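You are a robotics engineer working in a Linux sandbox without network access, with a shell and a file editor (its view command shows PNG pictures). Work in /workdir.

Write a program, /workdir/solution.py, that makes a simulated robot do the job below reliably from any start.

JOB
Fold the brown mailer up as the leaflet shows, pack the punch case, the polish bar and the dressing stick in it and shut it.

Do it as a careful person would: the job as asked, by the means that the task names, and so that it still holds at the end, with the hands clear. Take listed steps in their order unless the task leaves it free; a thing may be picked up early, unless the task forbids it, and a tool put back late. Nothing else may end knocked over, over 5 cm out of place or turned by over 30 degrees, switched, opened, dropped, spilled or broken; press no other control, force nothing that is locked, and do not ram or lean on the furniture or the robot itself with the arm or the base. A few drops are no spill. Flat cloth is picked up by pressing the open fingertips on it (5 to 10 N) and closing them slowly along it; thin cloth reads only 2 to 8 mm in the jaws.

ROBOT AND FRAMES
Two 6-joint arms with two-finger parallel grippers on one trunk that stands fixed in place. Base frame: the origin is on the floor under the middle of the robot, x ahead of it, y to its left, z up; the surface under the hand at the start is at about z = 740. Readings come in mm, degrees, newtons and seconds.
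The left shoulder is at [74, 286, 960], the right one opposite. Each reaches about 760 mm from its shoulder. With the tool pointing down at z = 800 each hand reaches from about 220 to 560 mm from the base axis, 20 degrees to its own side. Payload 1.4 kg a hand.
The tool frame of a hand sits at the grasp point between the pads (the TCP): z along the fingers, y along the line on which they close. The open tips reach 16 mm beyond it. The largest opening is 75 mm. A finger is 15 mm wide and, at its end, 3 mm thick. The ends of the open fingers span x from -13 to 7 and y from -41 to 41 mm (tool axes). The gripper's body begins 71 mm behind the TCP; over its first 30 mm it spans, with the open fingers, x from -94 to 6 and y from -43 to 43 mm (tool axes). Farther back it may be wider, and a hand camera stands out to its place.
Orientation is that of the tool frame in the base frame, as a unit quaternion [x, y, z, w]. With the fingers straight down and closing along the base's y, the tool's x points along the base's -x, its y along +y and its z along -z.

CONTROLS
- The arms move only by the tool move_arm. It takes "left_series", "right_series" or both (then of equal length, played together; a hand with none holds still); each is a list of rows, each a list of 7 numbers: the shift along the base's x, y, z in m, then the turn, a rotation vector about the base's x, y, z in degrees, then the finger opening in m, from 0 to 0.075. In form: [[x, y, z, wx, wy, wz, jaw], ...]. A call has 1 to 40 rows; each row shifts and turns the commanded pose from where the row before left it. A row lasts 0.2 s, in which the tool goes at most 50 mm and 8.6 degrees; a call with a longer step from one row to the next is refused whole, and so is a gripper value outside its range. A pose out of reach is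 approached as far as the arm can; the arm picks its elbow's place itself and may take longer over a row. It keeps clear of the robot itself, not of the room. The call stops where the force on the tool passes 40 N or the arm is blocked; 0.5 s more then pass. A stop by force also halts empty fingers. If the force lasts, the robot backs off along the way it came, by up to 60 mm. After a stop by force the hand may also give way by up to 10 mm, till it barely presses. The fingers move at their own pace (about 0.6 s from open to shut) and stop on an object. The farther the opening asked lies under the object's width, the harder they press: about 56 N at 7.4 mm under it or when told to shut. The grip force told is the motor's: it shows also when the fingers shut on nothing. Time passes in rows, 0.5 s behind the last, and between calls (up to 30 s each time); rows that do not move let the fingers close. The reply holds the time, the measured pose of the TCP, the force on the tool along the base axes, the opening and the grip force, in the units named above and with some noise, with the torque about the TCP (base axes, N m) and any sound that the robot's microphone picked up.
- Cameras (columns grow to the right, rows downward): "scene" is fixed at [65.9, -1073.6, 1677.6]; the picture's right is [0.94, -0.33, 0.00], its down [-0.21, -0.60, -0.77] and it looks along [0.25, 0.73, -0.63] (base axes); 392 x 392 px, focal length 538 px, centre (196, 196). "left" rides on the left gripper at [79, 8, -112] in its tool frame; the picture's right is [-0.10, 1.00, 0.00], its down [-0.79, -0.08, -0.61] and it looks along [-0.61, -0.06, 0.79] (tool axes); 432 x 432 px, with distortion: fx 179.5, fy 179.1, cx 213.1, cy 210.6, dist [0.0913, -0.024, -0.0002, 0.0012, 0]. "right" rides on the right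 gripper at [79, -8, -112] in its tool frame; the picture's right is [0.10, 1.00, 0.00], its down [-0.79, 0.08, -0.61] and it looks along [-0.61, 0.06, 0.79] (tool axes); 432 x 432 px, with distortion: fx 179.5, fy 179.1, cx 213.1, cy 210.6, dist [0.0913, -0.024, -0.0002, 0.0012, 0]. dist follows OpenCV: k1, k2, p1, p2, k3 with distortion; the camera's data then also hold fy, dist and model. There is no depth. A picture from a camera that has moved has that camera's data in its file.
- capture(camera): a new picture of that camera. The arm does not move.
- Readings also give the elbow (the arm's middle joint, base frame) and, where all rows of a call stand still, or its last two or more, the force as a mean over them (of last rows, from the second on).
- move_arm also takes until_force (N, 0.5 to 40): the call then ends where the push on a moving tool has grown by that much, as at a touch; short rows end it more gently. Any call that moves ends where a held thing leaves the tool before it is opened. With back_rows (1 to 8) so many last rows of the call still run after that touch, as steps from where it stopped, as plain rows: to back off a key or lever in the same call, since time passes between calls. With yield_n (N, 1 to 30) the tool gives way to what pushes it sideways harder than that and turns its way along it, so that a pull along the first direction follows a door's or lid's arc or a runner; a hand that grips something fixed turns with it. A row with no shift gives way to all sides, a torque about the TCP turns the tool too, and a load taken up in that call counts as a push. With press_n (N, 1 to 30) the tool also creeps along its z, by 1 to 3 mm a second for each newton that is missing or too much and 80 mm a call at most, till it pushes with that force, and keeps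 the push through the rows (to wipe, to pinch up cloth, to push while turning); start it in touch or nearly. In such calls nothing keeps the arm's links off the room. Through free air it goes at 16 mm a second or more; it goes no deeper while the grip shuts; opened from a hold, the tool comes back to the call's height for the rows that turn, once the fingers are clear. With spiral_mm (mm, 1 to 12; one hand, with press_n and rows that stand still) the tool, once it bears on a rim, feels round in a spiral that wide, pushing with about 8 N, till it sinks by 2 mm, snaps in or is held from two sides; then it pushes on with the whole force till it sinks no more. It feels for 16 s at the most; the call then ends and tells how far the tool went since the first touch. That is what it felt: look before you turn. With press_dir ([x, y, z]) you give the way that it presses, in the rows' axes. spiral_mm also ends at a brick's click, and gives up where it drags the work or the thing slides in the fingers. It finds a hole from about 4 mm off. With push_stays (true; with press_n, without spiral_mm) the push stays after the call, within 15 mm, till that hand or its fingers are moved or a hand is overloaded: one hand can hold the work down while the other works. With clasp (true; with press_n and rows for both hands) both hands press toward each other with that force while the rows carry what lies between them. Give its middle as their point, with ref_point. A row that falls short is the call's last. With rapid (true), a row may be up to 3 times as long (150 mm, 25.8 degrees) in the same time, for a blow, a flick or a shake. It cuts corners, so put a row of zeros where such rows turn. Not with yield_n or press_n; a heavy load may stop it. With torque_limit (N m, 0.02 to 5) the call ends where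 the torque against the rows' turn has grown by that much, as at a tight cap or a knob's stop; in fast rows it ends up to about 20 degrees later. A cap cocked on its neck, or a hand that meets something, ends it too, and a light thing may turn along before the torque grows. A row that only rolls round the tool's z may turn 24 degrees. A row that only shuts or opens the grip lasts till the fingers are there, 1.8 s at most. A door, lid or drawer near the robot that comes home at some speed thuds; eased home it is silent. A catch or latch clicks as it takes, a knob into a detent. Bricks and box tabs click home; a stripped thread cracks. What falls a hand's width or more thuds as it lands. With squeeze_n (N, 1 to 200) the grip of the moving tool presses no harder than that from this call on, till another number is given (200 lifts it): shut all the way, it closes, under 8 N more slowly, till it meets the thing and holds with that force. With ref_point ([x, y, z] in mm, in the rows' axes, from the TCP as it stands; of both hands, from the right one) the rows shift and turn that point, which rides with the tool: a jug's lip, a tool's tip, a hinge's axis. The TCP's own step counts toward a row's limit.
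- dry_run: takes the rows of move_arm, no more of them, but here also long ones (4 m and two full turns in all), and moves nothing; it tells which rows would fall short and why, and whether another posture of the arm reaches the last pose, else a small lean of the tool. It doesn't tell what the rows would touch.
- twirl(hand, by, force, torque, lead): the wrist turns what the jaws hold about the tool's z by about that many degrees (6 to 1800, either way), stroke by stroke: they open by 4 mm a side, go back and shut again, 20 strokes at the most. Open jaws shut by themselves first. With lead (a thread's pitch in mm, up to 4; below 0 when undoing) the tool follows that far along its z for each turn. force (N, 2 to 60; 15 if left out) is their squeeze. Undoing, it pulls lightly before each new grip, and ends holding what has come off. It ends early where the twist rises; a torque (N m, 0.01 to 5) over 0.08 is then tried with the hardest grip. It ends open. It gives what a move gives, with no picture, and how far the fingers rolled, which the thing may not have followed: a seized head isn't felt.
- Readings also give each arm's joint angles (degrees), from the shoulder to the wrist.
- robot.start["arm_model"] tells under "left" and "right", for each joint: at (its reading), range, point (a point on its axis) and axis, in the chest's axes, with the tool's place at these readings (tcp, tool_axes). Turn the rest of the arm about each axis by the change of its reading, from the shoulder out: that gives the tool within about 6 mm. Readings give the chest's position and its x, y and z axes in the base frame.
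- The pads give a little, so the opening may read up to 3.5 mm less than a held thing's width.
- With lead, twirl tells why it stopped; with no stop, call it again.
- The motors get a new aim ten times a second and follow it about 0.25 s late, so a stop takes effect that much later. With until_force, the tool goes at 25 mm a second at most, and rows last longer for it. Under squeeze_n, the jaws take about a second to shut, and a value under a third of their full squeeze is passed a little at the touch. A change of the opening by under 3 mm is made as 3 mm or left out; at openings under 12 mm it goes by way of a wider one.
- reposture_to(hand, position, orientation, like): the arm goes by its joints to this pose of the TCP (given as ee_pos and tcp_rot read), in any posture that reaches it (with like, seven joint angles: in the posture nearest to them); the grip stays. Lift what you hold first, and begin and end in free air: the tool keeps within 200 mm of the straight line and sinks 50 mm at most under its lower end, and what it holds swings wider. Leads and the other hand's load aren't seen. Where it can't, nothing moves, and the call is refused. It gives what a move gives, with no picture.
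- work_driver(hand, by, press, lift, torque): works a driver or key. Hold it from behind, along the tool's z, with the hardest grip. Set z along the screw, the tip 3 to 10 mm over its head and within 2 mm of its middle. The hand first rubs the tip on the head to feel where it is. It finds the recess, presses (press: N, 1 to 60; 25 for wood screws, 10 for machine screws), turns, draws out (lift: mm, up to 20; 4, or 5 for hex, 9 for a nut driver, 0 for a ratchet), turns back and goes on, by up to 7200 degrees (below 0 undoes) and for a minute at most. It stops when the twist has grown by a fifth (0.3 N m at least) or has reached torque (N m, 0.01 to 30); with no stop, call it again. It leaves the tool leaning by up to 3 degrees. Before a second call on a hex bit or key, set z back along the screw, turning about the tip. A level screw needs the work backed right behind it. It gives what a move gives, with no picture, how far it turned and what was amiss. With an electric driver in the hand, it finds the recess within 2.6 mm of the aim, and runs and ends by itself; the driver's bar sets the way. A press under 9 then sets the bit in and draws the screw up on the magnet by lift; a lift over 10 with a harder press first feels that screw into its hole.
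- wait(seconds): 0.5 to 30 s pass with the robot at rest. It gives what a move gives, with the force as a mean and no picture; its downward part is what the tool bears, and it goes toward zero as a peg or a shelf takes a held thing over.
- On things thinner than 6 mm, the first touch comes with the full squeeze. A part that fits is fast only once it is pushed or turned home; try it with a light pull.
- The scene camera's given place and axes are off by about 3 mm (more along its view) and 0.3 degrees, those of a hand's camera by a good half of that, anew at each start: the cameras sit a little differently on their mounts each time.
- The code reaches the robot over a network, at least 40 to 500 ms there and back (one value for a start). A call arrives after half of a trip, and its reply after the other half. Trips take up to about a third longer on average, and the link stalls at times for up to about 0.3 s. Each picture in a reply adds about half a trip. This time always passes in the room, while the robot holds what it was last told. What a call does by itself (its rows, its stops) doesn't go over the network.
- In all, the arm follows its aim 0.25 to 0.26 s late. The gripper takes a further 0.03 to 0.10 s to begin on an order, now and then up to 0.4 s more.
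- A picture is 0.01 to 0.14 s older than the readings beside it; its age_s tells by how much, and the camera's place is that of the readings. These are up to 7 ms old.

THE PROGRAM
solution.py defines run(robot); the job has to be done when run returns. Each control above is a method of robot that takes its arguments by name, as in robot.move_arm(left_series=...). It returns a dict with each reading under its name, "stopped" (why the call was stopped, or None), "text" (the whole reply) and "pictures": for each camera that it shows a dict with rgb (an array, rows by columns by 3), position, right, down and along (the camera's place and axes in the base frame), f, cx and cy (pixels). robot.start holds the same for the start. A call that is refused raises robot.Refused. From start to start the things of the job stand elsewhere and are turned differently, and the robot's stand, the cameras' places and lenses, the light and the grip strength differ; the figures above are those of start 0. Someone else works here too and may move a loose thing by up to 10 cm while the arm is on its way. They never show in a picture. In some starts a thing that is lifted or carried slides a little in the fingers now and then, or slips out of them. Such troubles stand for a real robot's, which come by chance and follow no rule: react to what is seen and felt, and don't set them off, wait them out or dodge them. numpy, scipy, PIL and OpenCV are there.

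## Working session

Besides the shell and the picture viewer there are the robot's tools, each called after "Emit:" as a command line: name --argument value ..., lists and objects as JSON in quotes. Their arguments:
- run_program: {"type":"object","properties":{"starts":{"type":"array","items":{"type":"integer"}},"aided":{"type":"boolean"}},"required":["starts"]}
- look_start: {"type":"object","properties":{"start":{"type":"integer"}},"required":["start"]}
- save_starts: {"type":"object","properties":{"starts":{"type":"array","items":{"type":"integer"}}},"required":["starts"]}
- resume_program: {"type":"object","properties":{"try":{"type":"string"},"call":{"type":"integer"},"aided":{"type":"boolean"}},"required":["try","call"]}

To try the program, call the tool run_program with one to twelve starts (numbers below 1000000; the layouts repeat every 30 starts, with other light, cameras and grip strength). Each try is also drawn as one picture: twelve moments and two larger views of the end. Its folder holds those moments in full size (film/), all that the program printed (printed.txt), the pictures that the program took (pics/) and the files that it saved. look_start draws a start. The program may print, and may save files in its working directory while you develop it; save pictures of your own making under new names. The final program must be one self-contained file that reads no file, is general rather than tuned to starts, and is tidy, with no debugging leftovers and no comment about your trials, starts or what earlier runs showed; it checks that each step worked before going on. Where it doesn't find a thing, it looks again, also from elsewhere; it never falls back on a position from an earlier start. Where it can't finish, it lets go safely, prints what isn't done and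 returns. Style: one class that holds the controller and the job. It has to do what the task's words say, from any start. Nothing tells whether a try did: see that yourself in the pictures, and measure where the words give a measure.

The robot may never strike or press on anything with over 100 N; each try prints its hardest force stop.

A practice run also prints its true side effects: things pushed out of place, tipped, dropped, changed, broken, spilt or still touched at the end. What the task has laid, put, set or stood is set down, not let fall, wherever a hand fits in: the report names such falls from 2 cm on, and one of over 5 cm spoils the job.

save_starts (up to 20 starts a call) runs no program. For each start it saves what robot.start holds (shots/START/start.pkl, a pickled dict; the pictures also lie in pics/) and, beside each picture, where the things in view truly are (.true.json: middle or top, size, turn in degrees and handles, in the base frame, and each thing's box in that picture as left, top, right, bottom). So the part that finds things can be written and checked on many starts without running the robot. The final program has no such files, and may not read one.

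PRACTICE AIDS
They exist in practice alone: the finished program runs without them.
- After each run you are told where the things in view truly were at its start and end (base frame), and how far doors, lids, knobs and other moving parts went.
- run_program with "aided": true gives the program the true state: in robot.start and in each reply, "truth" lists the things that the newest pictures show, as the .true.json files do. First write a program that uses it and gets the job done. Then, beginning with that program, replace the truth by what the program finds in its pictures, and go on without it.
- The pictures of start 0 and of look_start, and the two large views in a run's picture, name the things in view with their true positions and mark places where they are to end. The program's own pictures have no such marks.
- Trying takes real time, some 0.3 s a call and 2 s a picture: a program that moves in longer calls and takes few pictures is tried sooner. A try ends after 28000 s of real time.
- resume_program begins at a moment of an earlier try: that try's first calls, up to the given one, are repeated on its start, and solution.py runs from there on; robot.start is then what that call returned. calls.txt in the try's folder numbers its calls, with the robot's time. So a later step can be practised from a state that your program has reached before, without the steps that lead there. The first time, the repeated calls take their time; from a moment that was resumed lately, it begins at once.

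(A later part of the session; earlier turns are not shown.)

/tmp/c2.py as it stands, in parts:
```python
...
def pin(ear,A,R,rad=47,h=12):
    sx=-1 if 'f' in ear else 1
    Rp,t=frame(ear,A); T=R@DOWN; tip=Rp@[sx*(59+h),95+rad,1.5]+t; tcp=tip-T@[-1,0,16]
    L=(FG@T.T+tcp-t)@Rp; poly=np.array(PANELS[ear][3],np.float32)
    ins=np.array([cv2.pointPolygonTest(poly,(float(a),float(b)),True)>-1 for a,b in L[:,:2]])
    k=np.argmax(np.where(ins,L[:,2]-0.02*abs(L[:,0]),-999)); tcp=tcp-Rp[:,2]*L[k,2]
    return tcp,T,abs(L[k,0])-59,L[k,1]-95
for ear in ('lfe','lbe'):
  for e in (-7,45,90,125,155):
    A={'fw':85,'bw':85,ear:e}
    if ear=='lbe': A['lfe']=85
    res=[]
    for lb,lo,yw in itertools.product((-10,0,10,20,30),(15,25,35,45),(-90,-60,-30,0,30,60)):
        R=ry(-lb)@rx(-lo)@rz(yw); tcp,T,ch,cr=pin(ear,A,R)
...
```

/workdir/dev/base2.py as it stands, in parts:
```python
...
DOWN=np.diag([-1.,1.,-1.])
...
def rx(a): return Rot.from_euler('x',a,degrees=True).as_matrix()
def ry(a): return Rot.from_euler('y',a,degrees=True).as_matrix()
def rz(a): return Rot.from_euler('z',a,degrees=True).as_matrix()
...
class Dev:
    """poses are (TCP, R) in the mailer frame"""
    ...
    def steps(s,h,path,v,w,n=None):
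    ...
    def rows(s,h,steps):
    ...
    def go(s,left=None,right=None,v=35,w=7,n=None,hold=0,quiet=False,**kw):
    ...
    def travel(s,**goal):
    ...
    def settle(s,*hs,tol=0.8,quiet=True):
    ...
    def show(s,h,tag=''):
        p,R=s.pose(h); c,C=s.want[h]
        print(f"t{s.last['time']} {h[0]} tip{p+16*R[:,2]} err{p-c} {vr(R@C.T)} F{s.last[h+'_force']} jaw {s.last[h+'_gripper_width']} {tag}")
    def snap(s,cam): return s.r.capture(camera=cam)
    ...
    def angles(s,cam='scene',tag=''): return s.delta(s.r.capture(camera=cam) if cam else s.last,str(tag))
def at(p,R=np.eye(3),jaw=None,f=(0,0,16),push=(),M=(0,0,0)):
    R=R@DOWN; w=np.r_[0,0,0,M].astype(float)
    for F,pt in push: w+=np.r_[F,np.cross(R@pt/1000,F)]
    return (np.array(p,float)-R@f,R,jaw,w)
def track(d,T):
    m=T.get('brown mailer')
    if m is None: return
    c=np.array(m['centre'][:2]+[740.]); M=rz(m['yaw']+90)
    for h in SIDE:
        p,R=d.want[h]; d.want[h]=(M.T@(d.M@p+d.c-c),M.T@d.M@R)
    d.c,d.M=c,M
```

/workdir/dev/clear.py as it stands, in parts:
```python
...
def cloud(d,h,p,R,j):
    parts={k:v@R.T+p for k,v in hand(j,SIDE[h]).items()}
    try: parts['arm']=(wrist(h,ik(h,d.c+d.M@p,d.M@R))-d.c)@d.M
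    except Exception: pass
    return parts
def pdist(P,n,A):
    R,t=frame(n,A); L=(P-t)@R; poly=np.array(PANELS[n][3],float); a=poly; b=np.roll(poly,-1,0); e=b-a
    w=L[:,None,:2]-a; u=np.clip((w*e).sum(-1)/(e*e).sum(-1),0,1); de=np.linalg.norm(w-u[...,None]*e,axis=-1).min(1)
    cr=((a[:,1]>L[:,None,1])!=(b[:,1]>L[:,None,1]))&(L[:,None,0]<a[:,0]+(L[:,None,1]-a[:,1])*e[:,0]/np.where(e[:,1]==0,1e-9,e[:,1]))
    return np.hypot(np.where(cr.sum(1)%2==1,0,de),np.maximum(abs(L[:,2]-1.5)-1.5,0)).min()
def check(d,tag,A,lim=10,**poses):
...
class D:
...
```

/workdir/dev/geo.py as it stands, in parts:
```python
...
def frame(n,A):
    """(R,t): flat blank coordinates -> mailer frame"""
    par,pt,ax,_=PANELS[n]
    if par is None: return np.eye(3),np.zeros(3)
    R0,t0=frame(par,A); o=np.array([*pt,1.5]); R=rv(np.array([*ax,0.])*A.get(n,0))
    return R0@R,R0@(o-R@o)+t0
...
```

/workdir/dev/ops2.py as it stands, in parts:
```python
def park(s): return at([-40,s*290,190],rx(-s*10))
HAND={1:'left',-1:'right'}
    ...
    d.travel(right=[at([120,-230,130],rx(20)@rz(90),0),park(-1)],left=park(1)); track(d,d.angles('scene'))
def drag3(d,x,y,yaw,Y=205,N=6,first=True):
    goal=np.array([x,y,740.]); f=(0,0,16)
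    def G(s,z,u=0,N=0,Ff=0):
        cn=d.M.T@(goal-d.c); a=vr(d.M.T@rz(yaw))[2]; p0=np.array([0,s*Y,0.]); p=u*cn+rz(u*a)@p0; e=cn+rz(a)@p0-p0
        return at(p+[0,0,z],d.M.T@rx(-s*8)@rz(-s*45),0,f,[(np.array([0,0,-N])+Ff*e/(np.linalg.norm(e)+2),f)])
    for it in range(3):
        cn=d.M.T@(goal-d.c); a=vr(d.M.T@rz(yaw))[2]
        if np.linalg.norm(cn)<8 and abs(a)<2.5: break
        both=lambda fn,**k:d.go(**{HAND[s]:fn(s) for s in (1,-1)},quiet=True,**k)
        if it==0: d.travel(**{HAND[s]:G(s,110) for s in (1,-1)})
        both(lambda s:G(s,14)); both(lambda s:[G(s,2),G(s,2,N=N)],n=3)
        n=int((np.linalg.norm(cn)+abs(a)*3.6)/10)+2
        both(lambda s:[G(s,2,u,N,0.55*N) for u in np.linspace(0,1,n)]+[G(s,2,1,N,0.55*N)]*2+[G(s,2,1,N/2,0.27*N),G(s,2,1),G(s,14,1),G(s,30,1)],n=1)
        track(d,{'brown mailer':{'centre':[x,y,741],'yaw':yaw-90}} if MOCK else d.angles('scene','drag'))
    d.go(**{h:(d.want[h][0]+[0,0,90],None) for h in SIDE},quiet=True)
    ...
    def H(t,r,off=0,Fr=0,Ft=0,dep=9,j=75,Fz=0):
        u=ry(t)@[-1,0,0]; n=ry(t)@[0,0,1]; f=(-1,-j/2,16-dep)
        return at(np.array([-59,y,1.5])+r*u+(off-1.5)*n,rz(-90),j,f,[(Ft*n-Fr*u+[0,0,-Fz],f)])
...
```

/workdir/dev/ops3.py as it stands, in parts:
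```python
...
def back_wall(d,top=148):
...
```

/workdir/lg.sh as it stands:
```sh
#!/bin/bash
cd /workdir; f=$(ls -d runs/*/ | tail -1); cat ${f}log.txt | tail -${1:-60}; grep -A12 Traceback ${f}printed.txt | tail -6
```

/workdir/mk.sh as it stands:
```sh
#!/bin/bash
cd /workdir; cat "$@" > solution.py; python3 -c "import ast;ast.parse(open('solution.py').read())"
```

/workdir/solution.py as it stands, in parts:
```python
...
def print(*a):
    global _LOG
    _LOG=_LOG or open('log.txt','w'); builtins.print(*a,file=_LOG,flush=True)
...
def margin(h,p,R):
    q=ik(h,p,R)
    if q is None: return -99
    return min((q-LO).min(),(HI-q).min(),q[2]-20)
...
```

```bash
cd /workdir && python3 - <<'E'
s=open('/tmp/c2.py').read()
s=s.replace("for ear in ('lfe','lbe'):","for ear in ('lbe',):").replace("A['lfe']=85","A['lfe']=-7").replace("(-7,45,90,125,155)","(-7,15,45,70,90,110,130,155)").replace("(-10,0,10,20,30),(15,25,35,45),(-90,-60,-30,0,30,60)","(-10,0,10,20,30),(15,25,35,45),(-30,0,15,30,45,60)").replace("if cl<9","if cl<11")
open('/tmp/c3.py','w').write(s)
E
python3 /tmp/c3.py
```

```text
lbe -7 13 -10,15,0:11/14 -10,15,15:12/17 -10,25,0:11/14 -10,35,0:17/18 -10,35,15:21/12 -10,45,-30:23/28 0,25,15:23/11 0,35,15:19/15 0,35,30:23/16 0,45,-30:22/21 10,45,-30:20/13 20,35,45:23/18 30,45,0:23/17
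lbe 15 25 -10,15,45:13/15 -10,25,30:13/17 -10,25,45:13/25 -10,25,60:14/18 -10,35,0:14/12 -10,35,15:12/14 -10,45,-30:11/21 0,35,0:13/12 0,35,15:10/13 0,35,30:11/15 0,45,-30:10/11 0,45,0:13/27 0,45,15:10/11 10,35,30:17/18 10,35,45:20/16 10,45,0:21/25 10,45,15:13/24 20,35,45:18/22 20,45,0:19/23 20,45,15:23/28 30,25,60:21/23 30,35,60:19/11 30,45,0:17/19 30,45,15:21/23 30,45,30:22/22
lbe 45 35 -10,25,60:14/15 -10,45,0:14/12 0,35,15:14/12 0,35,30:15/16 0,35,45:13/12 0,45,0:13/20 0,45,15:14/13 10,25,45:14/13 10,25,60:12/16 10,35,15:13/13 10,35,30:14/21 10,35,45:11/18 10,35,60:13/11 10,45,0:12/15 10,45,15:13/26 20,15,60:20/20 20,25,45:13/21 20,25,60:11/27 20,35,15:11/14 20,35,30:13/25 20,35,45:14/24 20,35,60:11/12 20,45,0:10/13 20,45,15:12/27 20,45,30:13/20 30,25,30:23/18 30,25,60:16/32 30,35,15:10/17 30,35,30:12/29 30,35,45:13/29 30,35,60:10/13 30,45,0:9/13 30,45,15:11/25 30,45,30:12/24 30,45,45:14/11
lbe 70 28 0,35,45:15/14 0,45,15:14/14 10,15,60:13/11 10,25,45:14/12 10,25,60:14/20 10,35,30:14/16 10,35,45:15/20 10,35,60:16/12 10,45,15:13/16 10,45,30:15/11 20,15,60:13/23 20,25,45:13/19 20,25,60:14/30 20,35,30:13/17 20,35,45:14/25 20,35,60:15/13 20,45,15:12/12 20,45,30:13/22 30,15,45:11/21 30,15,60:13/18 30,25,45:12/26 30,25,60:14/26 30,35,30:12/21 30,35,45:13/30 30,35,60:15/14 30,45,15:11/14 30,45,30:12/25 30,45,45:14/12
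lbe 90 18 0,35,60:16/11 10,25,60:14/17 10,35,45:15/17 10,35,60:16/12 10,45,30:15/12 20,15,60:13/20 20,25,45:13/11 20,25,60:14/24 20,35,45:14/22 20,35,60:15/14 20,45,30:13/17 30,15,45:11/12 30,25,45:12/18 30,25,60:14/12 30,35,45:13/26 30,35,60:15/15 30,45,30:12/16 30,45,45:14/12
lbe 110 8 10,35,60:16/12 20,15,60:13/12 20,25,60:14/19 20,35,45:14/11 20,35,60:15/14 30,35,45:13/14 30,35,60:15/15 30,45,45:14/12
lbe 130 2 30,25,60:14/13 30,35,60:15/14
lbe 155 0 
```

```bash
cd /workdir && python3 - <<'E'
s=open('/tmp/c2.py').read().split("for ear in")[0]
s+='''
for e,cands in ((150,[(30,25,60),(30,15,60),(30,25,70),(25,15,70),(35,25,65),(30,35,60),(20,25,70),(30,5,70)]),):
    A={'fw':85,'bw':85,'lbe':e,'lfe':-7}
    for lb,lo,yw in cands:
        R=ry(-lb)@rx(-lo)@rz(yw); tcp,T,ch,cr=pin('lbe',A,R); check(d,f'{e} {lb},{lo},{yw} h{ch:.0f} r{cr:.0f}',A,lim=14,left=(tcp,T,0))
for e,cands in ((150,[(0,15,70),(0,25,70),(5,15,60),(0,10,-90),(-10,10,-90),(-10,15,70),(10,15,0),(0,25,-60),(0,15,-60)]),(90,[(10,15,60),(0,20,70),(10,20,70),(10,25,-90)])):
    A={'fw':85,'bw':85,'lfe':e,'lbe':85}
    for lb,lo,yw in cands:
        R=ry(-lb)@rx(-lo)@rz(yw); tcp,T,ch,cr=pin('lfe',A,R); check(d,f'front {e} {lb},{lo},{yw} h{ch:.0f} r{cr:.0f}',A,lim=14,left=(tcp,T,0))
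'''
open('/tmp/c4.py','w').write(s)
E
python3 /tmp/c4.py
```

```text
150 30,25,60 h14 r39 l m37 q[ 23  35 131 -22  78  81] finger/base 10 finger/lbe 0 rack/lwing 0
150 30,15,60 h15 r39 l m34 q[ 28  32 129 -14  90  84] finger/base 11 finger/lbe 0 rack/lwing 0
150 30,25,70 h13 r39 l m27 q[ 23  35 132 -24  78  91] finger/base 10 finger/lbe 0 rack/lwing 9
150 25,15,70 h14 r54 l m24 q[ 27  33 126  -7  87  94] finger/base 11 finger/lbe 0 rack/lwing 1
150 35,25,65 h14 r39 l m33 q[ 24  35 135 -32  80  85] finger/base 10 finger/lbe 0 rack/lfe 12 rack/lwing 5
150 30,35,60 h13 r40 l m40 q[ 19  39 131 -29  66  78] finger/base 9 finger/bw 13 finger/lbe 0 rack/table 24 rack/lwing 4 arm/lwing 14
150 20,25,70 h15 r54 l m27 q[ 22  36 124  -7  74  91] finger/base 9 finger/lbe 0 rack/lwing 0 arm/lwing 6
150 30,5,70 h13 r54 l m19 q[ 33  31 126  -6 102  99] finger/base 11 finger/lbe 0 rack/fw 12 rack/lwing 7
front 150 0,15,70 h14 r49 l m21 q[ 26  34 116  23  77  97] finger/base 11 finger/lfe 0 finger/lbe 10 arm/lwing 2
front 150 0,25,70 h15 r49 l m24 q[ 22  35 121  14  67  94] finger/base 10 finger/lfe 0 finger/lbe 12 arm/lwing 0
front 150 5,15,60 h13 r48 l m30 q[ 27  32 119  17  79  88] finger/base 11 finger/fw 11 finger/lfe 0 finger/lbe 6 arm/lwing 10
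front 150 0,10,-90 h55 r54 l m55 q[ 39  38 102  33  82 -50] finger/base 12 finger/lfe 0
front 150 -10,10,-90 h21 r56 l m42 q[ 37  45  91  46  76 -52] finger/base 11 finger/lfe 0 arm/lid 1 arm/tuck 1
front 150 -10,15,70 h15 r50 l m23 q[ 24  41 105  37  72  95] finger/base 11 finger/lfe 0 finger/lbe 2 rack/lbe 12 arm/lid 2 arm/tuck 6 arm/lwing 0
front 150 10,15,0 h61 r42 l m61 q[ 31  33 114  17  82  31] finger/base 11 finger/lfe 0 finger/lbe 12 rack/lid 13 rack/lwing 11 arm/lid 8 arm/tuck 3
front 150 0,25,-60 h10 r40 l m64 q[ 32  35 111  21  69 -25] finger/base 9 finger/fw 12 finger/lfe 0 arm/lid 4 arm/tuck 0
front 150 0,15,-60 h11 r40 l m58 q[ 36  38 103  30  78 -23] finger/base 11 finger/fw 13 finger/lfe 0 arm/lid 6 arm/tuck 1
front 90 10,15,60 h14 r46 l m38 q[ 20  29 125  12  79  80] finger/lfe 0 finger/low 13
front 90 0,20,70 h15 r47 l m31 q[ 16  35 118  22  71  87] finger/lfe 0 finger/low 12 arm/lwing 13
front 90 10,20,70 h15 r47 l m30 q[ 17  29 128   7  74  88] finger/lfe 0 finger/low 12
front 90 10,25,-90 h66 r30 l m46 q[ 27  25 129   6  72 -62] finger/lfe 0 finger/low 11
```

```bash
cd /workdir && cat >> dev/ops3.py <<'E'
def inside_holder(d,s,N=15,x=-12,y=32):
    h=HAND[s]; R=ry(-18)@rx(-s*14)@rz(-s*75); f=(7,0,16); z=-(R@DOWN)[:,2]; p=np.array([x,s*y,2.])
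    up=lambda k,N=0:at(p+k*z,R,0,f,[([0,0,-N],f)])
    d.travel(**{h:up(115)}); d.go(**{h:up(8)},v=20,quiet=True); d.go(**{h:[up(0),up(0,N)]},v=4,hold=1,quiet=True)
    return lambda:d.go(**{h:[up(0),up(115)]},quiet=True)
EAR={'b':([-20,45,90,130,155],[(0,35,30),(5,35,35),(22,32,52),(30,30,65),(32,30,70)]),'f':([-20,45,90,155],[(10,25,55),(10,22,58),(8,20,65),(2,22,70)])}
def ear(d,s,w,top=153):
    h=HAND[s]; n=h[0]+w+'e'; sx=1 if w=='b' else -1
    def P(e,F=0,out=0):
        lb,lo,yw=(np.interp(e,EAR[w][0],c) for c in np.array(EAR[w][1]).T); R=ry(-lb)@rx(-s*lo)@rz(s*yw); T=R@DOWN
        Rp,t=frame(n,{**d.A,n:e}); N=Rp[:,2]; tip=Rp@[sx*(59+13),s*(95+47),0]+t
        reach=8*abs(T[:,0]@N)+3*abs(T[:,1]@N)
        return at(tip-reach*N-out*T[:,2],R,0,(-1,0,16),[(F*N,(-1,0,16))])
    F=lambda e:0.0019*(0.4*max(e,0)+8)/0.047
    d.travel(**{h:P(-24,out=100)}); d.go(**{h:P(-24)},v=20,quiet=True); a=-24
    for b in (20,60,100,130,top):
        d.A[n]=b; d.go(**{h:[P(e,F(e)*(e>-5)) for e in np.linspace(a,b,7)[1:]]},hold=b==top); d.angles(HAND[-s],b); a=b
    d.A[n]=85
    d.go(**{h:[P(e,F(top)*max(0,(e-85)/(top-85))) for e in np.linspace(top,72,10)[1:]]+[P(72,out=100)]}); track(d,d.angles(HAND[-s],'free'))
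E
cat > dev/e33.py <<'E'
def run(robot):
    d=Dev(robot); track(d,d.angles('right')); d.A={'fw':84,'lfe':-7,'rfe':-7}
    d.travel(left=park(1),right=park(-1)); track(d,d.angles())
    drag3(d,355,-45,3)
    back_wall(d,155)
    drag3(d,390,0,0); d.travel(left=park(1),right=park(-1)); d.angles()
    for s in (1,-1):
        free=inside_holder(d,-s)
        ear(d,s,'b'); ear(d,s,'f'); d.travel(**{HAND[s]:park(s)}); free(); d.travel(**{HAND[-s]:park(-s)}); track(d,d.angles())
E
./mk.sh dev/base2.py dev/geo.py dev/ops.py dev/ops2.py dev/ops3.py dev/e33.py; python3 dev/mock.py; grep -n "def ear\|def inside\|def run\|def back_wall" solution.py
```

```text
line [341, 271, 269] {'l rack/lwing': 2, 'r rack/rwing': 4}
line [341, 271, 269] {'l rack/lwing': 3, 'r rack/rwing': 3}
line [341, 273, 269] {'l rack/lwing': 5, 'r rack/lid': 0, 'r rack/rwing': 0, 'r cyl/rwing': 0, 'r arm/rwing': 0}
line [341, 275] {'l rack/lwing': 2, 'r rack/rwing': 2}
line [343, 320] {'r rack/fw': 2}
line [344, 333] {'hands': -6}
line [344, 335] {'hands': -1}
line [344, 333] {'l arm/lwing': 4}
line [344, 333] {'l arm/lwing': 4, 'hands': 5}
line [344, 335] {'l arm/lwing': 4}
line [344, 321] {'r rack/fw': 2}
line [343, 320] {'l rack/fw': 2}
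line [344, 333] {'hands': -6}
line [344, 335] {'hands': -1}
line [344, 333] {'r arm/rwing': 3}
line [344, 333] {'r arm/rwing': 4, 'hands': 5}
line [344, 335] {'r arm/rwing': 4}
line [344, 321] {'l rack/fw': 2}
238:def back_wall(d,top=152):
298:def back_wall(d,top=148):
317:def inside_holder(d,s,N=15,x=-12,y=32):
323:def ear(d,s,w,top=153):
336:def run(robot):
```

```bash
cd /workdir && cat > /tmp/c5.py <<'E'
exec(open('/workdir/solution.py').read()); exec(open('/workdir/dev/clear.py').read())
import itertools
d=D(390,0,0); A={'fw':85,'bw':85,'lfe':85,'lbe':85,'rfe':85,'rbe':85}; s=1
pins=[]
for w,sx in (('b',1),('f',-1)):
  for e in (110,130,155):
    n='l'+w+'e'; lb,lo,yw=(np.interp(e,EAR[w][0],c) for c in np.array(EAR[w][1]).T); R=ry(-lb)@rx(-s*lo)@rz(s*yw)
    Rp,t=frame(n,{**A,n:e}); tip=Rp@[sx*72,142,-7]+t; p,T,_,_=at(tip,R,0,(-1,0,16)); pins.append(np.vstack(list(cloud(d,'left',p,T,0).values())))
tree=cKDTree(np.vstack(pins)); res=[]
for x,y,lb,lo,yw in itertools.product((-25,-10,5),(25,40,55),(5,15,25),(0,10,20,30),(-75,-45,0,45,75)):
    R=ry(-lb)@rx(lo)@rz(-yw); p,T,_,_=at([x,-y,3],R,0,(7,0,16))
    if margin('right',d.c+p,T)<12: continue
    C=cloud(d,'right',p,T,0); P=np.vstack(list(C.values()))[::3]
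    c1=min(pdist(P,n,A) for n in ('fw','bw','lid','tuck','rwing','rfe','rbe')); c2=tree.query(P)[0].min()
    res.append((round(min(c1,c2-12)),round(c1),round(c2),x,y,lb,lo,yw))
for r in sorted(res)[::-1][:14]: builtins.print(r)
E
python3 /tmp/c5.py
```

```text
(16, 16, 38, -10, 40, 25, 0, 0)
(14, 18, 26, -10, 25, 25, 0, 0)
(13, 13, 60, -25, 55, 15, 0, 0)
(13, 13, 52, -10, 25, 25, 10, 0)
(13, 13, 48, -25, 40, 15, 0, 0)
(13, 13, 37, -25, 25, 15, 0, 0)
(12, 14, 24, -25, 55, 5, 10, -75)
(11, 11, 57, -25, 25, 15, 10, 0)
(11, 11, 32, -25, 55, 5, 20, -75)
(11, 11, 25, -10, 25, 5, 20, -75)
(11, 11, 23, -25, 40, 5, 20, -75)
(10, 10, 50, -10, 55, 25, 0, 0)
(10, 10, 34, -10, 40, 5, 20, -75)
(8, 8, 43, -25, 40, 15, 20, -45)
```

```bash
cd /workdir && python3 - <<'E'
s=open('dev/ops3.py').read()
s=s.replace("N=15,x=-12,y=32","N=15,x=-12,y=36").replace("R=ry(-18)@rx(-s*14)@rz(-s*75)","R=ry(-23)@rx(-s*4)")
open('dev/ops3.py','w').write(s)
s=open('dev/ops2.py').read()
s=s.replace("def drag3(d,x,y,yaw,Y=205,N=6,first=True):","def drag3(d,x,y,yaw,Y=205,N=6,X=0,hy=-45):").replace("p0=np.array([0,s*Y,0.])","p0=np.array([X,s*Y,0.])").replace("d.M.T@rx(-s*8)@rz(-s*45)","d.M.T@rx(-s*8)@rz(s*hy)")
open('dev/ops2.py','w').write(s)
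E
sed -i 's/drag3(d,390,0,0)/drag3(d,390,0,0,X=-15,Y=215,hy=25)/' dev/e33.py
./mk.sh dev/base2.py dev/geo.py dev/ops.py dev/ops2.py dev/ops3.py dev/e33.py; python3 dev/mock.py
```

```text
line [344, 333] {'l arm/lwing': 4}
line [344, 333] {'l arm/lwing': 4}
line [344, 335] {'l arm/lwing': 4}
line [344, 333] {'r arm/rwing': 3}
line [344, 333] {'r arm/rwing': 4}
line [344, 335] {'r arm/rwing': 4}
```

Emit:
resume_program --try "048_start27" --call 50 --aided true

```text
start 27: the program ran to its end; ended at 336 s after 143 calls; force stops 0; side effects: none; picture: runs/052_start27/film.png
truly, at the start (base frame, mm): brown mailer middle [372.0, 45.0, 741.0], turned -89.0 degrees; punch case middle [620.0, 321.0, 748.0], turned 93.0 degrees; brown mailer inside top [376.0, 45.0, 743.0], turned -89.0 degrees; polish bar middle [560.0, -230.0, 748.0], turned 149.0 degrees; dressing stick middle [361.0, -315.0, 748.0], turned -6.0 degrees; brown mailer right inner wall middle [376.0, -169.0, 741.0], turned to 0.0 degrees (shut 90.0, open 0.0); brown mailer right wall top middle [375.0, -130.0, 741.0], turned to 0.0 degrees (shut 90.0, open 0.0); brown mailer right outer wall middle [375.0, -90.0, 741.0], turned to -0.0 degrees (shut 90.0, open 0.0); brown mailer left front ear middle [276.0, 165.0, 741.0], turned to -0.0 degrees (shut 90.0, open 0.0); brown mailer left outer wall middle [370.0, 180.0, 741.0], turned to -0.0 degrees (shut 90.0, open 0.0); brown mailer right back ear middle [469.0, -75.0, 741.0], turned to 0.0 degrees (shut 90.0, open 0.0); brown mailer front wall middle [277.0, 43.0, 741.0], turned to -0.0 degrees (shut 90.0, open 0.0); brown mailer right front ear middle [280.0, -78.0, 741.0], turned to -0.0 degrees (shut 90.0,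 open 0.0); brown mailer left wall top middle [370.0, 220.0, 741.0], turned to 0.0 degrees (shut 90.0, open 0.0); brown mailer left inner wall middle [369.0, 259.0, 741.0], turned to 0.0 degrees (shut 90.0, open 0.0); brown mailer left back ear middle [465.0, 168.0, 741.0], turned to 0.0 degrees (shut 90.0, open 0.0)
truly, at the end (base frame, mm): brown mailer middle [390.0, -5.0, 741.0], turned -89.0 degrees; punch case middle [620.0, 321.0, 748.0], turned 93.0 degrees; brown mailer inside top [394.0, -4.0, 743.0], turned -89.0 degrees; polish bar middle [563.0, -230.0, 748.0], turned 148.0 degrees; dressing stick middle [360.0, -318.0, 748.0], turned -2.0 degrees; brown mailer left inner wall middle [385.0, 210.0, 742.0], turned to 0.1 degrees (shut 90.0, open 0.0); brown mailer right inner wall middle [395.0, -219.0, 742.0], turned to 0.0 degrees (shut 90.0, open 0.0); brown mailer left wall top middle [385.0, 170.0, 742.0], turned to -0.1 degrees (shut 90.0, open 0.0); brown mailer right wall top middle [394.0, -179.0, 742.0], turned to -0.1 degrees (shut 90.0, open 0.0); brown mailer left front ear middle [348.0, 89.0, 781.0], turned to 89.9 degrees (shut 90.0, open 0.0); brown mailer right front ear middle [353.0, -101.0, 781.0], turned to 88.4 degrees (shut 90.0, open 0.0); brown mailer left outer wall middle [386.0, 130.0, 742.0], turned to 0.0 degrees (shut 90.0, open 0.0); brown mailer right outer wall middle [393.0, -139.0, 742.0], turned to 0.0 degrees (shut 90.0, open 0.0); brown mailer left back ear middle [451.0, 103.0, 784.0], turned to 66.0 degrees (shut 90.0, open 0.0); brown mailer left lid wing middle [533.0, 113.0, 839.0], turned to 0.0 degrees (shut 90.0, open 0.0); brown mailer right back ear middle [477.0, -124.0, 766.0], turned to -4.5 degrees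 (shut 90.0, open 0.0)
truly, parts that move: brown mailer right inner wall turns from 90 (shut) to 0 (open) degrees: 0 at the start, 0 to 0.4 on the way, 0 at the end; brown mailer right wall top turns from 90 (shut) to 0 (open) degrees: 0 at the start, -0.1 to 0.6 on the way, -0.1 at the end; brown mailer right outer wall turns from 90 (shut) to 0 (open) degrees: -0 at the start, -0.4 to 0.3 on the way, 0 at the end; brown mailer left front ear turns from 90 (shut) to 0 (open) degrees: -0 at the start, -7.4 to 167.4 on the way, 89.9 at the end; brown mailer left outer wall turns from 90 (shut) to 0 (open) degrees: -0 at the start, -0 to 1.8 on the way, 0 at the end; brown mailer right back ear turns from 90 (shut) to 0 (open) degrees: 0 at the start, -20.8 to 10.1 on the way, -4.5 at the end; brown mailer front wall turns from 90 (shut) to 0 (open) degrees: -0 at the start, -0 to 84.9 on the way, 79.1 at the end; brown mailer right front ear turns from 90 (shut) to 0 (open) degrees: -0 at the start, -7.4 to 164.7 on the way, 88.4 at the end
```

```bash
cd /workdir && ./lg.sh 200 | grep -v "^t" | cut -c1-110
```

```text
   > 88  lfe=-7.4 rfe=-7.4 m=[390, -36, 742, 18, 0]
   > 94  fw=84.9
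   > 102  m=[369, -46, 742, 8, 0]
   > 102 drag 
   > 109  m=[361, -45, 742, 5, 0]
   > 109 drag 
   > 132  bw=8.6
   > 134  bw=0.0 m=[364, -46, 742, 6, 0]
   !! ['stopped in row 6 (right hand): the held thing left the tool; the commanded pose is now the measured on
   > 134 59 
   > 137  m=[360, -45, 742, 5, 0]
   > 140 again 
   > 154  bw=7.8 rbe=5.4
   > 157  bw=56.6 rbe=10.0
   > 157 59 
   > 166  lbe=5.8
   > 166 grip 
   > 172  rbe=0.9 m=[363, -45, 742, 6, 0]
   > 172 away 
   > 175  bw=89.5 lbe=-0.9
   > 175 90 
   > 178  bw=115.2 lbe=-4.5
   > 178 115 
   > 180  bw=135.9 lbe=-8.9 rbe=-1.2 m=[358, -44, 742, 6, 0]
   > 180 135 
   > 183  bw=140.9 lbe=-14.9 rbe=-8.6
   > 183 142 
   > 186  bw=145.5 lbe=-17.6 low=1.7 rbe=-20.0 m=[354, -50, 748, 3, 6]
   > 186 155 
   > 191  bw=86.0 lbe=-2.1 rbe=-7.4 m=[363, -48, 743, 8, 1]
   > 191 back 
   > 193  bw=81.5
   > 194 off 
   > 206  low=-0.0
   > 210  m=[385, -14, 741, 2, 0]
   > 210 drag 
   > 217  m=[388, -5, 741, 1, 0]
   > 217 drag 
   > 224  bw=77.1
   > 235  lbe=17.2
   > 235 20 
   > 237  lbe=56.6
   > 237 60 
   > 240  bw=74.1 lbe=84.9
   > 240 100 
   > 242  bw=63.2 lbe=109.3
   > 242 130 
   > 245  bw=36.3 lbe=122.7 rbe=-3.3
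   > 245 153 
   > 249  bw=50.8 lbe=66.2
   > 249 free 
   > 255  lfe=13.4
   > 255 20 
   > 258  lfe=48.6
   > 258 60 
   > 261  fw=81.1 lfe=99.2
   > 261 100 
   > 263  lfe=134.2
   > 263 130 
   > 266  fw=78.4 lfe=167.4
   > 266 153 
   > 270  lfe=89.9
   > 270 free 
   > 290  bw=35.5
   > 292  bw=48.3
   > 292 20 
   > 294 60 
   > 297 100 
   > 300 130 
   > 302 153 
   > 306 free 
   > 312  fw=82.3 rfe=16.7
   > 312 20 
   > 315  rfe=54.1
   > 315 60 
   > 318  rfe=101.4
   > 318 100 
   > 320  fw=80.0 rfe=135.0
   > 320 130 
   > 323  rfe=164.7
   > 323 153 
   > 327  rfe=88.4
   > 327 free 
```

```bash
cd /workdir
grep -n "" runs/052_start27/calls.txt | sed -n 50,72p | cut -d: -f2 | tr '\n' ';'
cat > dev/e34.py <<'E'
def pinch2(d,h,H,az,L,top,roll=90,g=3,sq=10,far=16,l0=-2.6,ramp=14,l1=1,dl=0,tilt=0):
    A=rz(az); sy=-np.sign(roll); jaw=min(75,L-g+6.5); fx=7 if tilt*roll>0 else -9 if tilt*roll<0 else -1
    F=(fx,sy*jaw/2,16); B=rx(tilt)@rz(roll); H=np.array([*H,0.])+A@[-g,0,0]
    P=lambda z,a,j=None,far=0,near=0:at(H+[0,0,z],A@ry(a+dl)@B,j,F,[([0,0,-far],(fx,sy*(jaw/2+1),16)),([0,0,-near],(fx,-sy*(jaw/2+1),16))])
    go=lambda p,**k:d.go(**{h:p},quiet=True,**k); log=[]
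    def L_(a):
        T={t['name']:t.get('now') for t in d.last.get('truth',[])}; log.append(f"{a}:j{d.last[h+'_gripper_width']:.1f},w{T.get('brown mailer back wall')},e{T.get('brown mailer right back ear')}")
    go(P(30,l0,jaw)); go(P(8,l0),v=15); d.settle(h,quiet=None); d.snap(h)
    go([P(0,l0),P(0,l0,far=far,near=1)],v=4,hold=1)
    go([P(0,b,max(0,jaw-25),far=far) for b in np.linspace(l0,l1,ramp+1)[1:]]+[P(0,b,far=far,near=-1) for b in (2,4,7)],n=1,squeeze_n=sq); a0=7; L_(7)
    for a in (18,top):
        r=go([P(0,b,far=far-2,near=-2) for b in np.linspace(a0,a,int((a-a0)/5)+2)[1:]]); a0=a; L_(a)
        if r['stopped']: break
    ok=d.last[h+'_gripper_width']>58
    if ok: go([P(0,b,far=far-2) for b in np.linspace(a0,5,7)[1:]])
    go(P(3,5,75),hold=2,squeeze_n=200); go(P(30,0)); track(d,d.angles(h,''))
    print('RES',ok,dict(sq=sq,far=far,l0=l0,ramp=ramp,g=g,y=H[1].round(),tilt=tilt),*log)
def run(robot):
    d=Dev(robot); track(d,d.angles('scene')); d.A={'fw':84,'lfe':-7,'rfe':-7}
    d.travel(right=[at([-20,-117,140],rz(0),75),at([90,-117,90],rz(90),75)],left=park(1))
    for rep in range(4):
        for y,k in ((-117,{}),(-117,dict(sq=15,far=21)),(-113,{}),(-117,dict(l0=-3.5,l1=0,ramp=8,sq=14,far=20))):
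            pinch2(d,'right',(59,y),180,69.5,34,roll=-90,g=-1,**k)
E
./mk.sh dev/base2.py dev/geo.py dev/ops.py dev/ops2.py dev/ops3.py dev/e34.py
```

```text
50 88.4 s capture;51 88.9 s capture;52 90.2 s move_arm;53 90.6 s capture;54 94.4 s move_arm;55 95.9 s move_arm;56 98.0 s move_arm;57 102.4 s move_arm;58 102.7 s capture;59 104.1 s move_arm;60 106.2 s move_arm;61 109.2 s move_arm;62 109.6 s capture;63 111.2 s move_arm;64 117.3 s move_arm;65 118.5 s move_arm;66 119.8 s move_arm;67 121.1 s move_arm;68 122.3 s move_arm;69 123.6 s move_arm;70 124.9 s move_arm;71 127.2 s move_arm;72 131.5 s move_arm;
```

Emit:
resume_program --try "052_start27" --call 63 --aided true

```text
start 27: the program ran to its end; ended at 475 s after 225 calls; force stops 0; side effects: none; picture: runs/053_start27/film.png
truly, at the start (base frame, mm): brown mailer middle [372.0, 45.0, 741.0], turned -89.0 degrees; punch case middle [620.0, 321.0, 748.0], turned 93.0 degrees; brown mailer inside top [376.0, 45.0, 743.0], turned -89.0 degrees; polish bar middle [560.0, -230.0, 748.0], turned 149.0 degrees; dressing stick middle [361.0, -315.0, 748.0], turned -6.0 degrees; brown mailer right inner wall middle [376.0, -169.0, 741.0], turned to 0.0 degrees (shut 90.0, open 0.0); brown mailer right wall top middle [375.0, -130.0, 741.0], turned to 0.0 degrees (shut 90.0, open 0.0); brown mailer right outer wall middle [375.0, -90.0, 741.0], turned to -0.0 degrees (shut 90.0, open 0.0); brown mailer left front ear middle [276.0, 165.0, 741.0], turned to -0.0 degrees (shut 90.0, open 0.0); brown mailer left outer wall middle [370.0, 180.0, 741.0], turned to -0.0 degrees (shut 90.0, open 0.0); brown mailer right back ear middle [469.0, -75.0, 741.0], turned to 0.0 degrees (shut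 90.0, open 0.0); brown mailer front wall middle [277.0, 43.0, 741.0], turned to -0.0 degrees (shut 90.0, open 0.0); brown mailer right front ear middle [280.0, -78.0, 741.0], turned to -0.0 degrees (shut 90.0, open 0.0); brown mailer left wall top middle [370.0, 220.0, 741.0], turned to 0.0 degrees (shut 90.0, open 0.0); brown mailer left inner wall middle [369.0, 259.0, 741.0], turned to 0.0 degrees (shut 90.0, open 0.0); brown mailer left back ear middle [465.0, 168.0, 741.0], turned to 0.0 degrees (shut 90.0, open 0.0)
truly, at the end (base frame, mm): brown mailer middle [381.0, -34.0, 756.0], turned -93.0 degrees; punch case middle [620.0, 321.0, 748.0], turned 93.0 degrees; brown mailer inside top [385.0, -34.0, 756.0], turned -93.0 degrees; polish bar middle [563.0, -230.0, 748.0], turned 148.0 degrees; dressing stick middle [361.0, -315.0, 748.0], turned -6.0 degrees; brown mailer right back ear middle [467.0, -160.0, 743.0], turned to 1.4 degrees (shut 90.0, open 0.0); brown mailer right outer wall middle [374.0, -168.0, 756.0], turned to 0.0 degrees (shut 90.0, open 0.0); brown mailer right lid wing middle [562.0, -158.0, 742.0], turned to 0.0 degrees (shut 90.0, open 0.0); brown mailer right wall top middle [371.0, -208.0, 756.0], turned to 0.1 degrees (shut 90.0, open 0.0); brown mailer back wall middle [475.0, -39.0, 742.0], turned to 13.8 degrees (shut 90.0, open 0.0); brown mailer right inner wall middle [369.0, -247.0, 756.0], turned to 0.0 degrees (shut 90.0, open 0.0); brown mailer right front ear middle [318.0, -151.0, 805.0], turned to -7.3 degrees (shut 90.0, open 0.0); brown mailer lid middle [569.0, -44.0, 742.0], turned to -0.3 degrees (shut 90.0, open 0.0); brown mailer front wall middle [329.0, -31.0, 806.0], turned to 83.9 degrees (shut 90.0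, open 0.0); brown mailer left front ear middle [332.0, 91.0, 805.0], turned to -7.3 degrees (shut 90.0, open 0.0); brown mailer tuck flap middle [659.0, -49.0, 742.0], turned to -0.0 degrees (shut 90.0, open 0.0)
truly, parts that move: brown mailer right inner wall turns from 90 (shut) to 0 (open) degrees: 0 at the start, 0 to 0.2 on the way, 0 at the end; brown mailer right wall top turns from 90 (shut) to 0 (open) degrees: 0 at the start, -0.1 to 0.2 on the way, 0.1 at the end; brown mailer right outer wall turns from 90 (shut) to 0 (open) degrees: -0 at the start, -0 to 2.2 on the way, 0 at the end; brown mailer left front ear turns from 90 (shut) to 0 (open) degrees: -0 at the start, -7.4 to -0 on the way, -7.3 at the end; brown mailer left outer wall turns from 90 (shut) to 0 (open) degrees: -0 at the start, -0 to -0 on the way, 0 at the end; brown mailer right back ear turns from 90 (shut) to 0 (open) degrees: 0 at the start, -3.2 to 2.2 on the way, 1.4 at the end; brown mailer front wall turns from 90 (shut) to 0 (open) degrees: -0 at the start, -0 to 84.9 on the way, 83.9 at the end; brown mailer right front ear turns from 90 (shut) to 0 (open) degrees: -0 at the start, -7.4 to -0 on the way, -7.3 at the end
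```

```bash
cd /workdir && ./lg.sh 300 | grep "RES\|Error" | cut -c1-190 | sed "s/np.float64//; s/'//g"
```

```text
RES True {sq: 10, far: 16, l0: -2.6, ramp: 14, g: -1, y: (-117.0), tilt: 0} 7:j65.3,w8.5,e1.5 18:j65.3,w19.2,e1.5 34:j65.3,w34.6,e1.2
RES True {sq: 15, far: 21, l0: -2.6, ramp: 14, g: -1, y: (-117.0), tilt: 0} 7:j65.6,w9.7,e1.1 18:j65.3,w19.6,e0.8 34:j65.3,w34.9,e0.3
RES True {sq: 10, far: 16, l0: -2.6, ramp: 14, g: -1, y: (-113.0), tilt: 0} 7:j66.0,w10.7,e1.2 18:j66.0,w19.2,e0.9 34:j65.6,w35.4,e0.5
RES True {sq: 14, far: 20, l0: -3.5, ramp: 8, g: -1, y: (-117.0), tilt: 0} 7:j65.3,w12.6,e-0.7 18:j64.9,w20.5,e-1.6 34:j63.9,w35.5,e-3.1
RES True {sq: 10, far: 16, l0: -2.6, ramp: 14, g: -1, y: (-117.0), tilt: 0} 7:j66.0,w12.4,e0.7 18:j66.0,w19.5,e0.7 34:j65.6,w35.3,e0.3
RES True {sq: 15, far: 21, l0: -2.6, ramp: 14, g: -1, y: (-117.0), tilt: 0} 7:j65.6,w12.8,e1.1 18:j65.6,w19.7,e0.8 34:j65.3,w35.3,e0.1
RES True {sq: 10, far: 16, l0: -2.6, ramp: 14, g: -1, y: (-113.0), tilt: 0} 7:j65.6,w13.0,e1.2 18:j65.6,w19.3,e1.0 34:j65.6,w35.2,e0.7
RES True {sq: 14, far: 20, l0: -3.5, ramp: 8, g: -1, y: (-117.0), tilt: 0} 7:j64.3,w13.8,e-0.7 18:j64.3,w20.4,e-1.7 34:j63.6,w35.9,e-2.9
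RES True {sq: 10, far: 16, l0: -2.6, ramp: 14, g: -1, y: (-117.0), tilt: 0} 7:j65.6,w13.3,e1.2 18:j65.6,w18.8,e0.9 34:j65.6,w34.7,e0.3
RES False {sq: 15, far: 21, l0: -2.6, ramp: 14, g: -1, y: (-117.0), tilt: 0} 7:j50.0,w14.0,e0.0 18:j49.6,w14.0,e0.0 34:j49.3,w14.0,e0.0
RES False {sq: 10, far: 16, l0: -2.6, ramp: 14, g: -1, y: (-113.0), tilt: 0} 7:j49.3,w13.8,e0.0 18:j49.3,w13.8,e0.0 34:j49.0,w13.8,e0.1
RES True {sq: 14, far: 20, l0: -3.5, ramp: 8, g: -1, y: (-117.0), tilt: 0} 7:j63.2,w13.7,e-0.7 18:j63.2,w19.9,e-1.6 34:j63.2,w35.2,e-3.1
RES True {sq: 10, far: 16, l0: -2.6, ramp: 14, g: -1, y: (-117.0), tilt: 0} 7:j63.9,w14.2,e-0.6 18:j63.2,w19.8,e-1.6 34:j63.2,w35.3,e-3.2
RES True {sq: 15, far: 21, l0: -2.6, ramp: 14, g: -1, y: (-117.0), tilt: 0} 7:j65.6,w13.3,e1.1 18:j65.6,w18.9,e0.8 34:j65.6,w35.3,e0.0
RES False {sq: 10, far: 16, l0: -2.6, ramp: 14, g: -1, y: (-113.0), tilt: 0} 7:j51.0,w13.7,e0.0 18:j50.7,w13.7,e0.0 34:j50.7,w13.7,e0.1
RES True {sq: 14, far: 20, l0: -3.5, ramp: 8, g: -1, y: (-117.0), tilt: 0} 7:j65.6,w13.1,e1.2 18:j66.0,w18.8,e0.8 34:j65.6,w35.0,e0.1
```

```bash
cd /workdir && cat > dev/e35.py <<'E'
def run(robot):
    d=Dev(robot); track(d,d.angles('right')); h='right'
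    A=rz(180); jaw=75; fx=-1; F=(fx,jaw/2,16); B=rz(-90); H=np.array([58,-117,0.])
    P=lambda z,a,j=None,far=0,near=0:at(H+[0,0,z],A@ry(a)@B,j,F,[([0,0,-far],(fx,(jaw/2+1),16)),([0,0,-near],(fx,-(jaw/2+1),16))])
    d.show(h); d.jaw[h]=50; d.rows(h,d.steps(h,[P(0,b,far=16,near=-1) for b in (2,4,7)],35,7,1))
    for a in np.linspace(7,59,12)[1:]:
        d.go(right=P(0,a,far=14,near=-2)); d.angles('right',round(a))
E
./mk.sh dev/base2.py dev/geo.py dev/e35.py; sed -n 72,76p runs/052_start27/calls.txt; grep -n "^t13" runs/052_start27/log.txt runs/051_start27/log.txt | head;  grep -n "^t15" runs/052_start27/log.txt
```

```text
72 131.5 s move_arm
73 134.1 s move_arm
74 134.5 s capture
75 136.9 s move_arm
76 139.6 s move_arm
runs/052_start27/log.txt:7:t131.5 r tip[  95.  -116.7    3.1] err[-0.2  1.1 -1.5] [ 0.8 -0.   0. ] F[3.3, 1.5, 13.5] jaw 65.6 
runs/052_start27/log.txt:9:t134.1 r tip[  89.9 -118.4   14. ] err[0. 0. 0.] [0. 0. 0.] F[0.7, 0.9, 0.6] jaw 51.0 
runs/051_start27/log.txt:9:t138.3 r tip[  93.7 -115.6    3. ] err[-1.6  2.2 -1.6] [ 0.6 -0.2  0.1] F[4.4, 0.8, 13.1] jaw 65.6 
15:t154.2 r tip[  93.8 -116.6    3.1] err[-1.3  1.3 -1.4] [0.3 0.5 0.3] F[4.5, 2.1, 11.6] jaw 67.0 
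17:t157.4 r tip[  74.6 -116.4   27.9] err[-2.5  1.4 -3.9] [0.2 1.5 0.7] F[2.3, 0.6, 11.0] jaw 65.3 
```

Emit:
resume_program --try "052_start27" --call 72 --aided true

```text
start 27: the program crashed; ended at 132 s after 1 calls; force stops 0; side effects: parcel right back ear is still touched; parcel right side is still touched; picture: runs/054_start27/film.png
truly, at the start (base frame, mm): brown mailer middle [372.0, 45.0, 741.0], turned -89.0 degrees; punch case middle [620.0, 321.0, 748.0], turned 93.0 degrees; brown mailer inside top [376.0, 45.0, 743.0], turned -89.0 degrees; polish bar middle [560.0, -230.0, 748.0], turned 149.0 degrees; dressing stick middle [361.0, -315.0, 748.0], turned -6.0 degrees; brown mailer right inner wall middle [376.0, -169.0, 741.0], turned to 0.0 degrees (shut 90.0, open 0.0); brown mailer right wall top middle [375.0, -130.0, 741.0], turned to 0.0 degrees (shut 90.0, open 0.0); brown mailer right outer wall middle [375.0, -90.0, 741.0], turned to -0.0 degrees (shut 90.0, open 0.0); brown mailer left front ear middle [276.0, 165.0, 741.0], turned to -0.0 degrees (shut 90.0, open 0.0); brown mailer left outer wall middle [370.0, 180.0, 741.0], turned to -0.0 degrees (shut 90.0, open 0.0); brown mailer right back ear middle [469.0, -75.0, 741.0], turned to 0.0 degrees (shut 90.0, open 0.0); brown mailer front wall middle [277.0, 43.0, 741.0], turned to -0.0 degrees (shut 90.0, open 0.0); brown mailer right front ear middle [280.0, -78.0, 741.0], turned to -0.0 degrees (shut 90.0, open 0.0); brown mailer left wall top middle [370.0, 220.0, 741.0], turned to 0.0 degrees (shut 90.0, open 0.0); brown mailer left inner wall middle [369.0, 259.0, 741.0], turned to 0.0 degrees (shut 90.0, open 0.0); brown mailer left back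 ear middle [465.0, 168.0, 741.0], turned to 0.0 degrees (shut 90.0, open 0.0)
truly, at the end (base frame, mm): brown mailer middle [362.0, -46.0, 742.0], turned -84.0 degrees; punch case middle [620.0, 321.0, 748.0], turned 93.0 degrees; brown mailer inside top [366.0, -45.0, 743.0], turned -84.0 degrees; polish bar middle [563.0, -230.0, 748.0], turned 148.0 degrees; dressing stick middle [361.0, -315.0, 748.0], turned -6.0 degrees; brown mailer right back ear middle [467.0, -157.0, 747.0], turned to 1.5 degrees (shut 90.0, open 0.0); brown mailer right lid wing middle [560.0, -141.0, 761.0], turned to 0.0 degrees (shut 90.0, open 0.0); brown mailer right outer wall middle [375.0, -180.0, 741.0], turned to -0.0 degrees (shut 90.0, open 0.0); brown mailer right wall top middle [379.0, -220.0, 741.0], turned to 0.0 degrees (shut 90.0, open 0.0); brown mailer back wall middle [457.0, -36.0, 747.0], turned to 8.6 degrees (shut 90.0, open 0.0); brown mailer right inner wall middle [383.0, -259.0, 742.0], turned to 0.1 degrees (shut 90.0, open 0.0); brown mailer lid middle [549.0, -27.0, 761.0], turned to -0.1 degrees (shut 90.0, open 0.0); brown mailer right front ear middle [309.0, -173.0, 776.0], turned to -7.4 degrees (shut 90.0, open 0.0); brown mailer front wall middle [300.0, -52.0, 778.0], turned to 84.3 degrees (shut 90.0, open 0.0); brown mailer tuck flap middle [638.0, -18.0, 774.0], turned to 0.0 degrees (shut 90.0, open 0.0); brown mailer left inner wall middle [341.0, 167.0, 742.0], turned to 0.2 degrees (shut 90.0, open 0.0)
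truly, parts that move: brown mailer right inner wall turns from 90 (shut) to 0 (open) degrees: 0 at the start, 0 to 0.1 on the way, 0.1 at the end; brown mailer right wall top turns from 90 (shut) to 0 (open) degrees: 0 at the start, -0.1 to 0 on the way, 0 at the end; brown mailer right outer wall turns from 90 (shut) to 0 (open) degrees: -0 at the start, -0 to -0 on the way, -0 at the end; brown mailer left front ear turns from 90 (shut) to 0 (open) degrees: -0 at the start, -7.4 to -0 on the way, -7.4 at the end; brown mailer left outer wall turns from 90 (shut) to 0 (open) degrees: -0 at the start, -0 to -0 on the way, 0 at the end; brown mailer right back ear turns from 90 (shut) to 0 (open) degrees: 0 at the start, 0 to 1.5 on the way, 1.5 at the end; brown mailer front wall turns from 90 (shut) to 0 (open) degrees: -0 at the start, -0 to 84.3 on the way, 84.3 at the end; brown mailer right front ear turns from 90 (shut) to 0 (open) degrees: -0 at the start, -7.4 to -0 on the way, -7.4 at the end
Traceback (most recent call last):
  File "solution.py", line 176, in run
    d.go(right=P(0,a,far=14,near=-2)); d.angles('right',round(a))
    ~~~~^^^^^^^^^^^^^^^^^^^^^^^^^^^^^
  File "solution.py", line 84, in go
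    if MOCK: s.r.plan(s,st)
       ^^^^
NameError: name 'MOCK' is not defined
```

```bash
cd /workdir && ./lg.sh 300 | grep -v "^   > [0-9]* [0-9]* $" | cut -c1-130
```

```text
   > 132  bw=8.6 fw=84.3 rfe=-7.4 m=[362, -46, 742, 6, 0]
t131.5 r tip[  92.  -117.     3.2] err[0. 0. 0.] [ 0. -0. -0.] F[3.4, 2.7, 13.2] jaw 65.6 
    d.go(right=P(0,a,far=14,near=-2)); d.angles('right',round(a))
    ~~~~^^^^^^^^^^^^^^^^^^^^^^^^^^^^^
  File "solution.py", line 84, in go
    if MOCK: s.r.plan(s,st)
       ^^^^
NameError: name 'MOCK' is not defined
```

```bash
cd /workdir && echo "MOCK=False" >> dev/base2.py && ./mk.sh dev/base2.py dev/geo.py dev/e35.py
```

```text
(no output)
```

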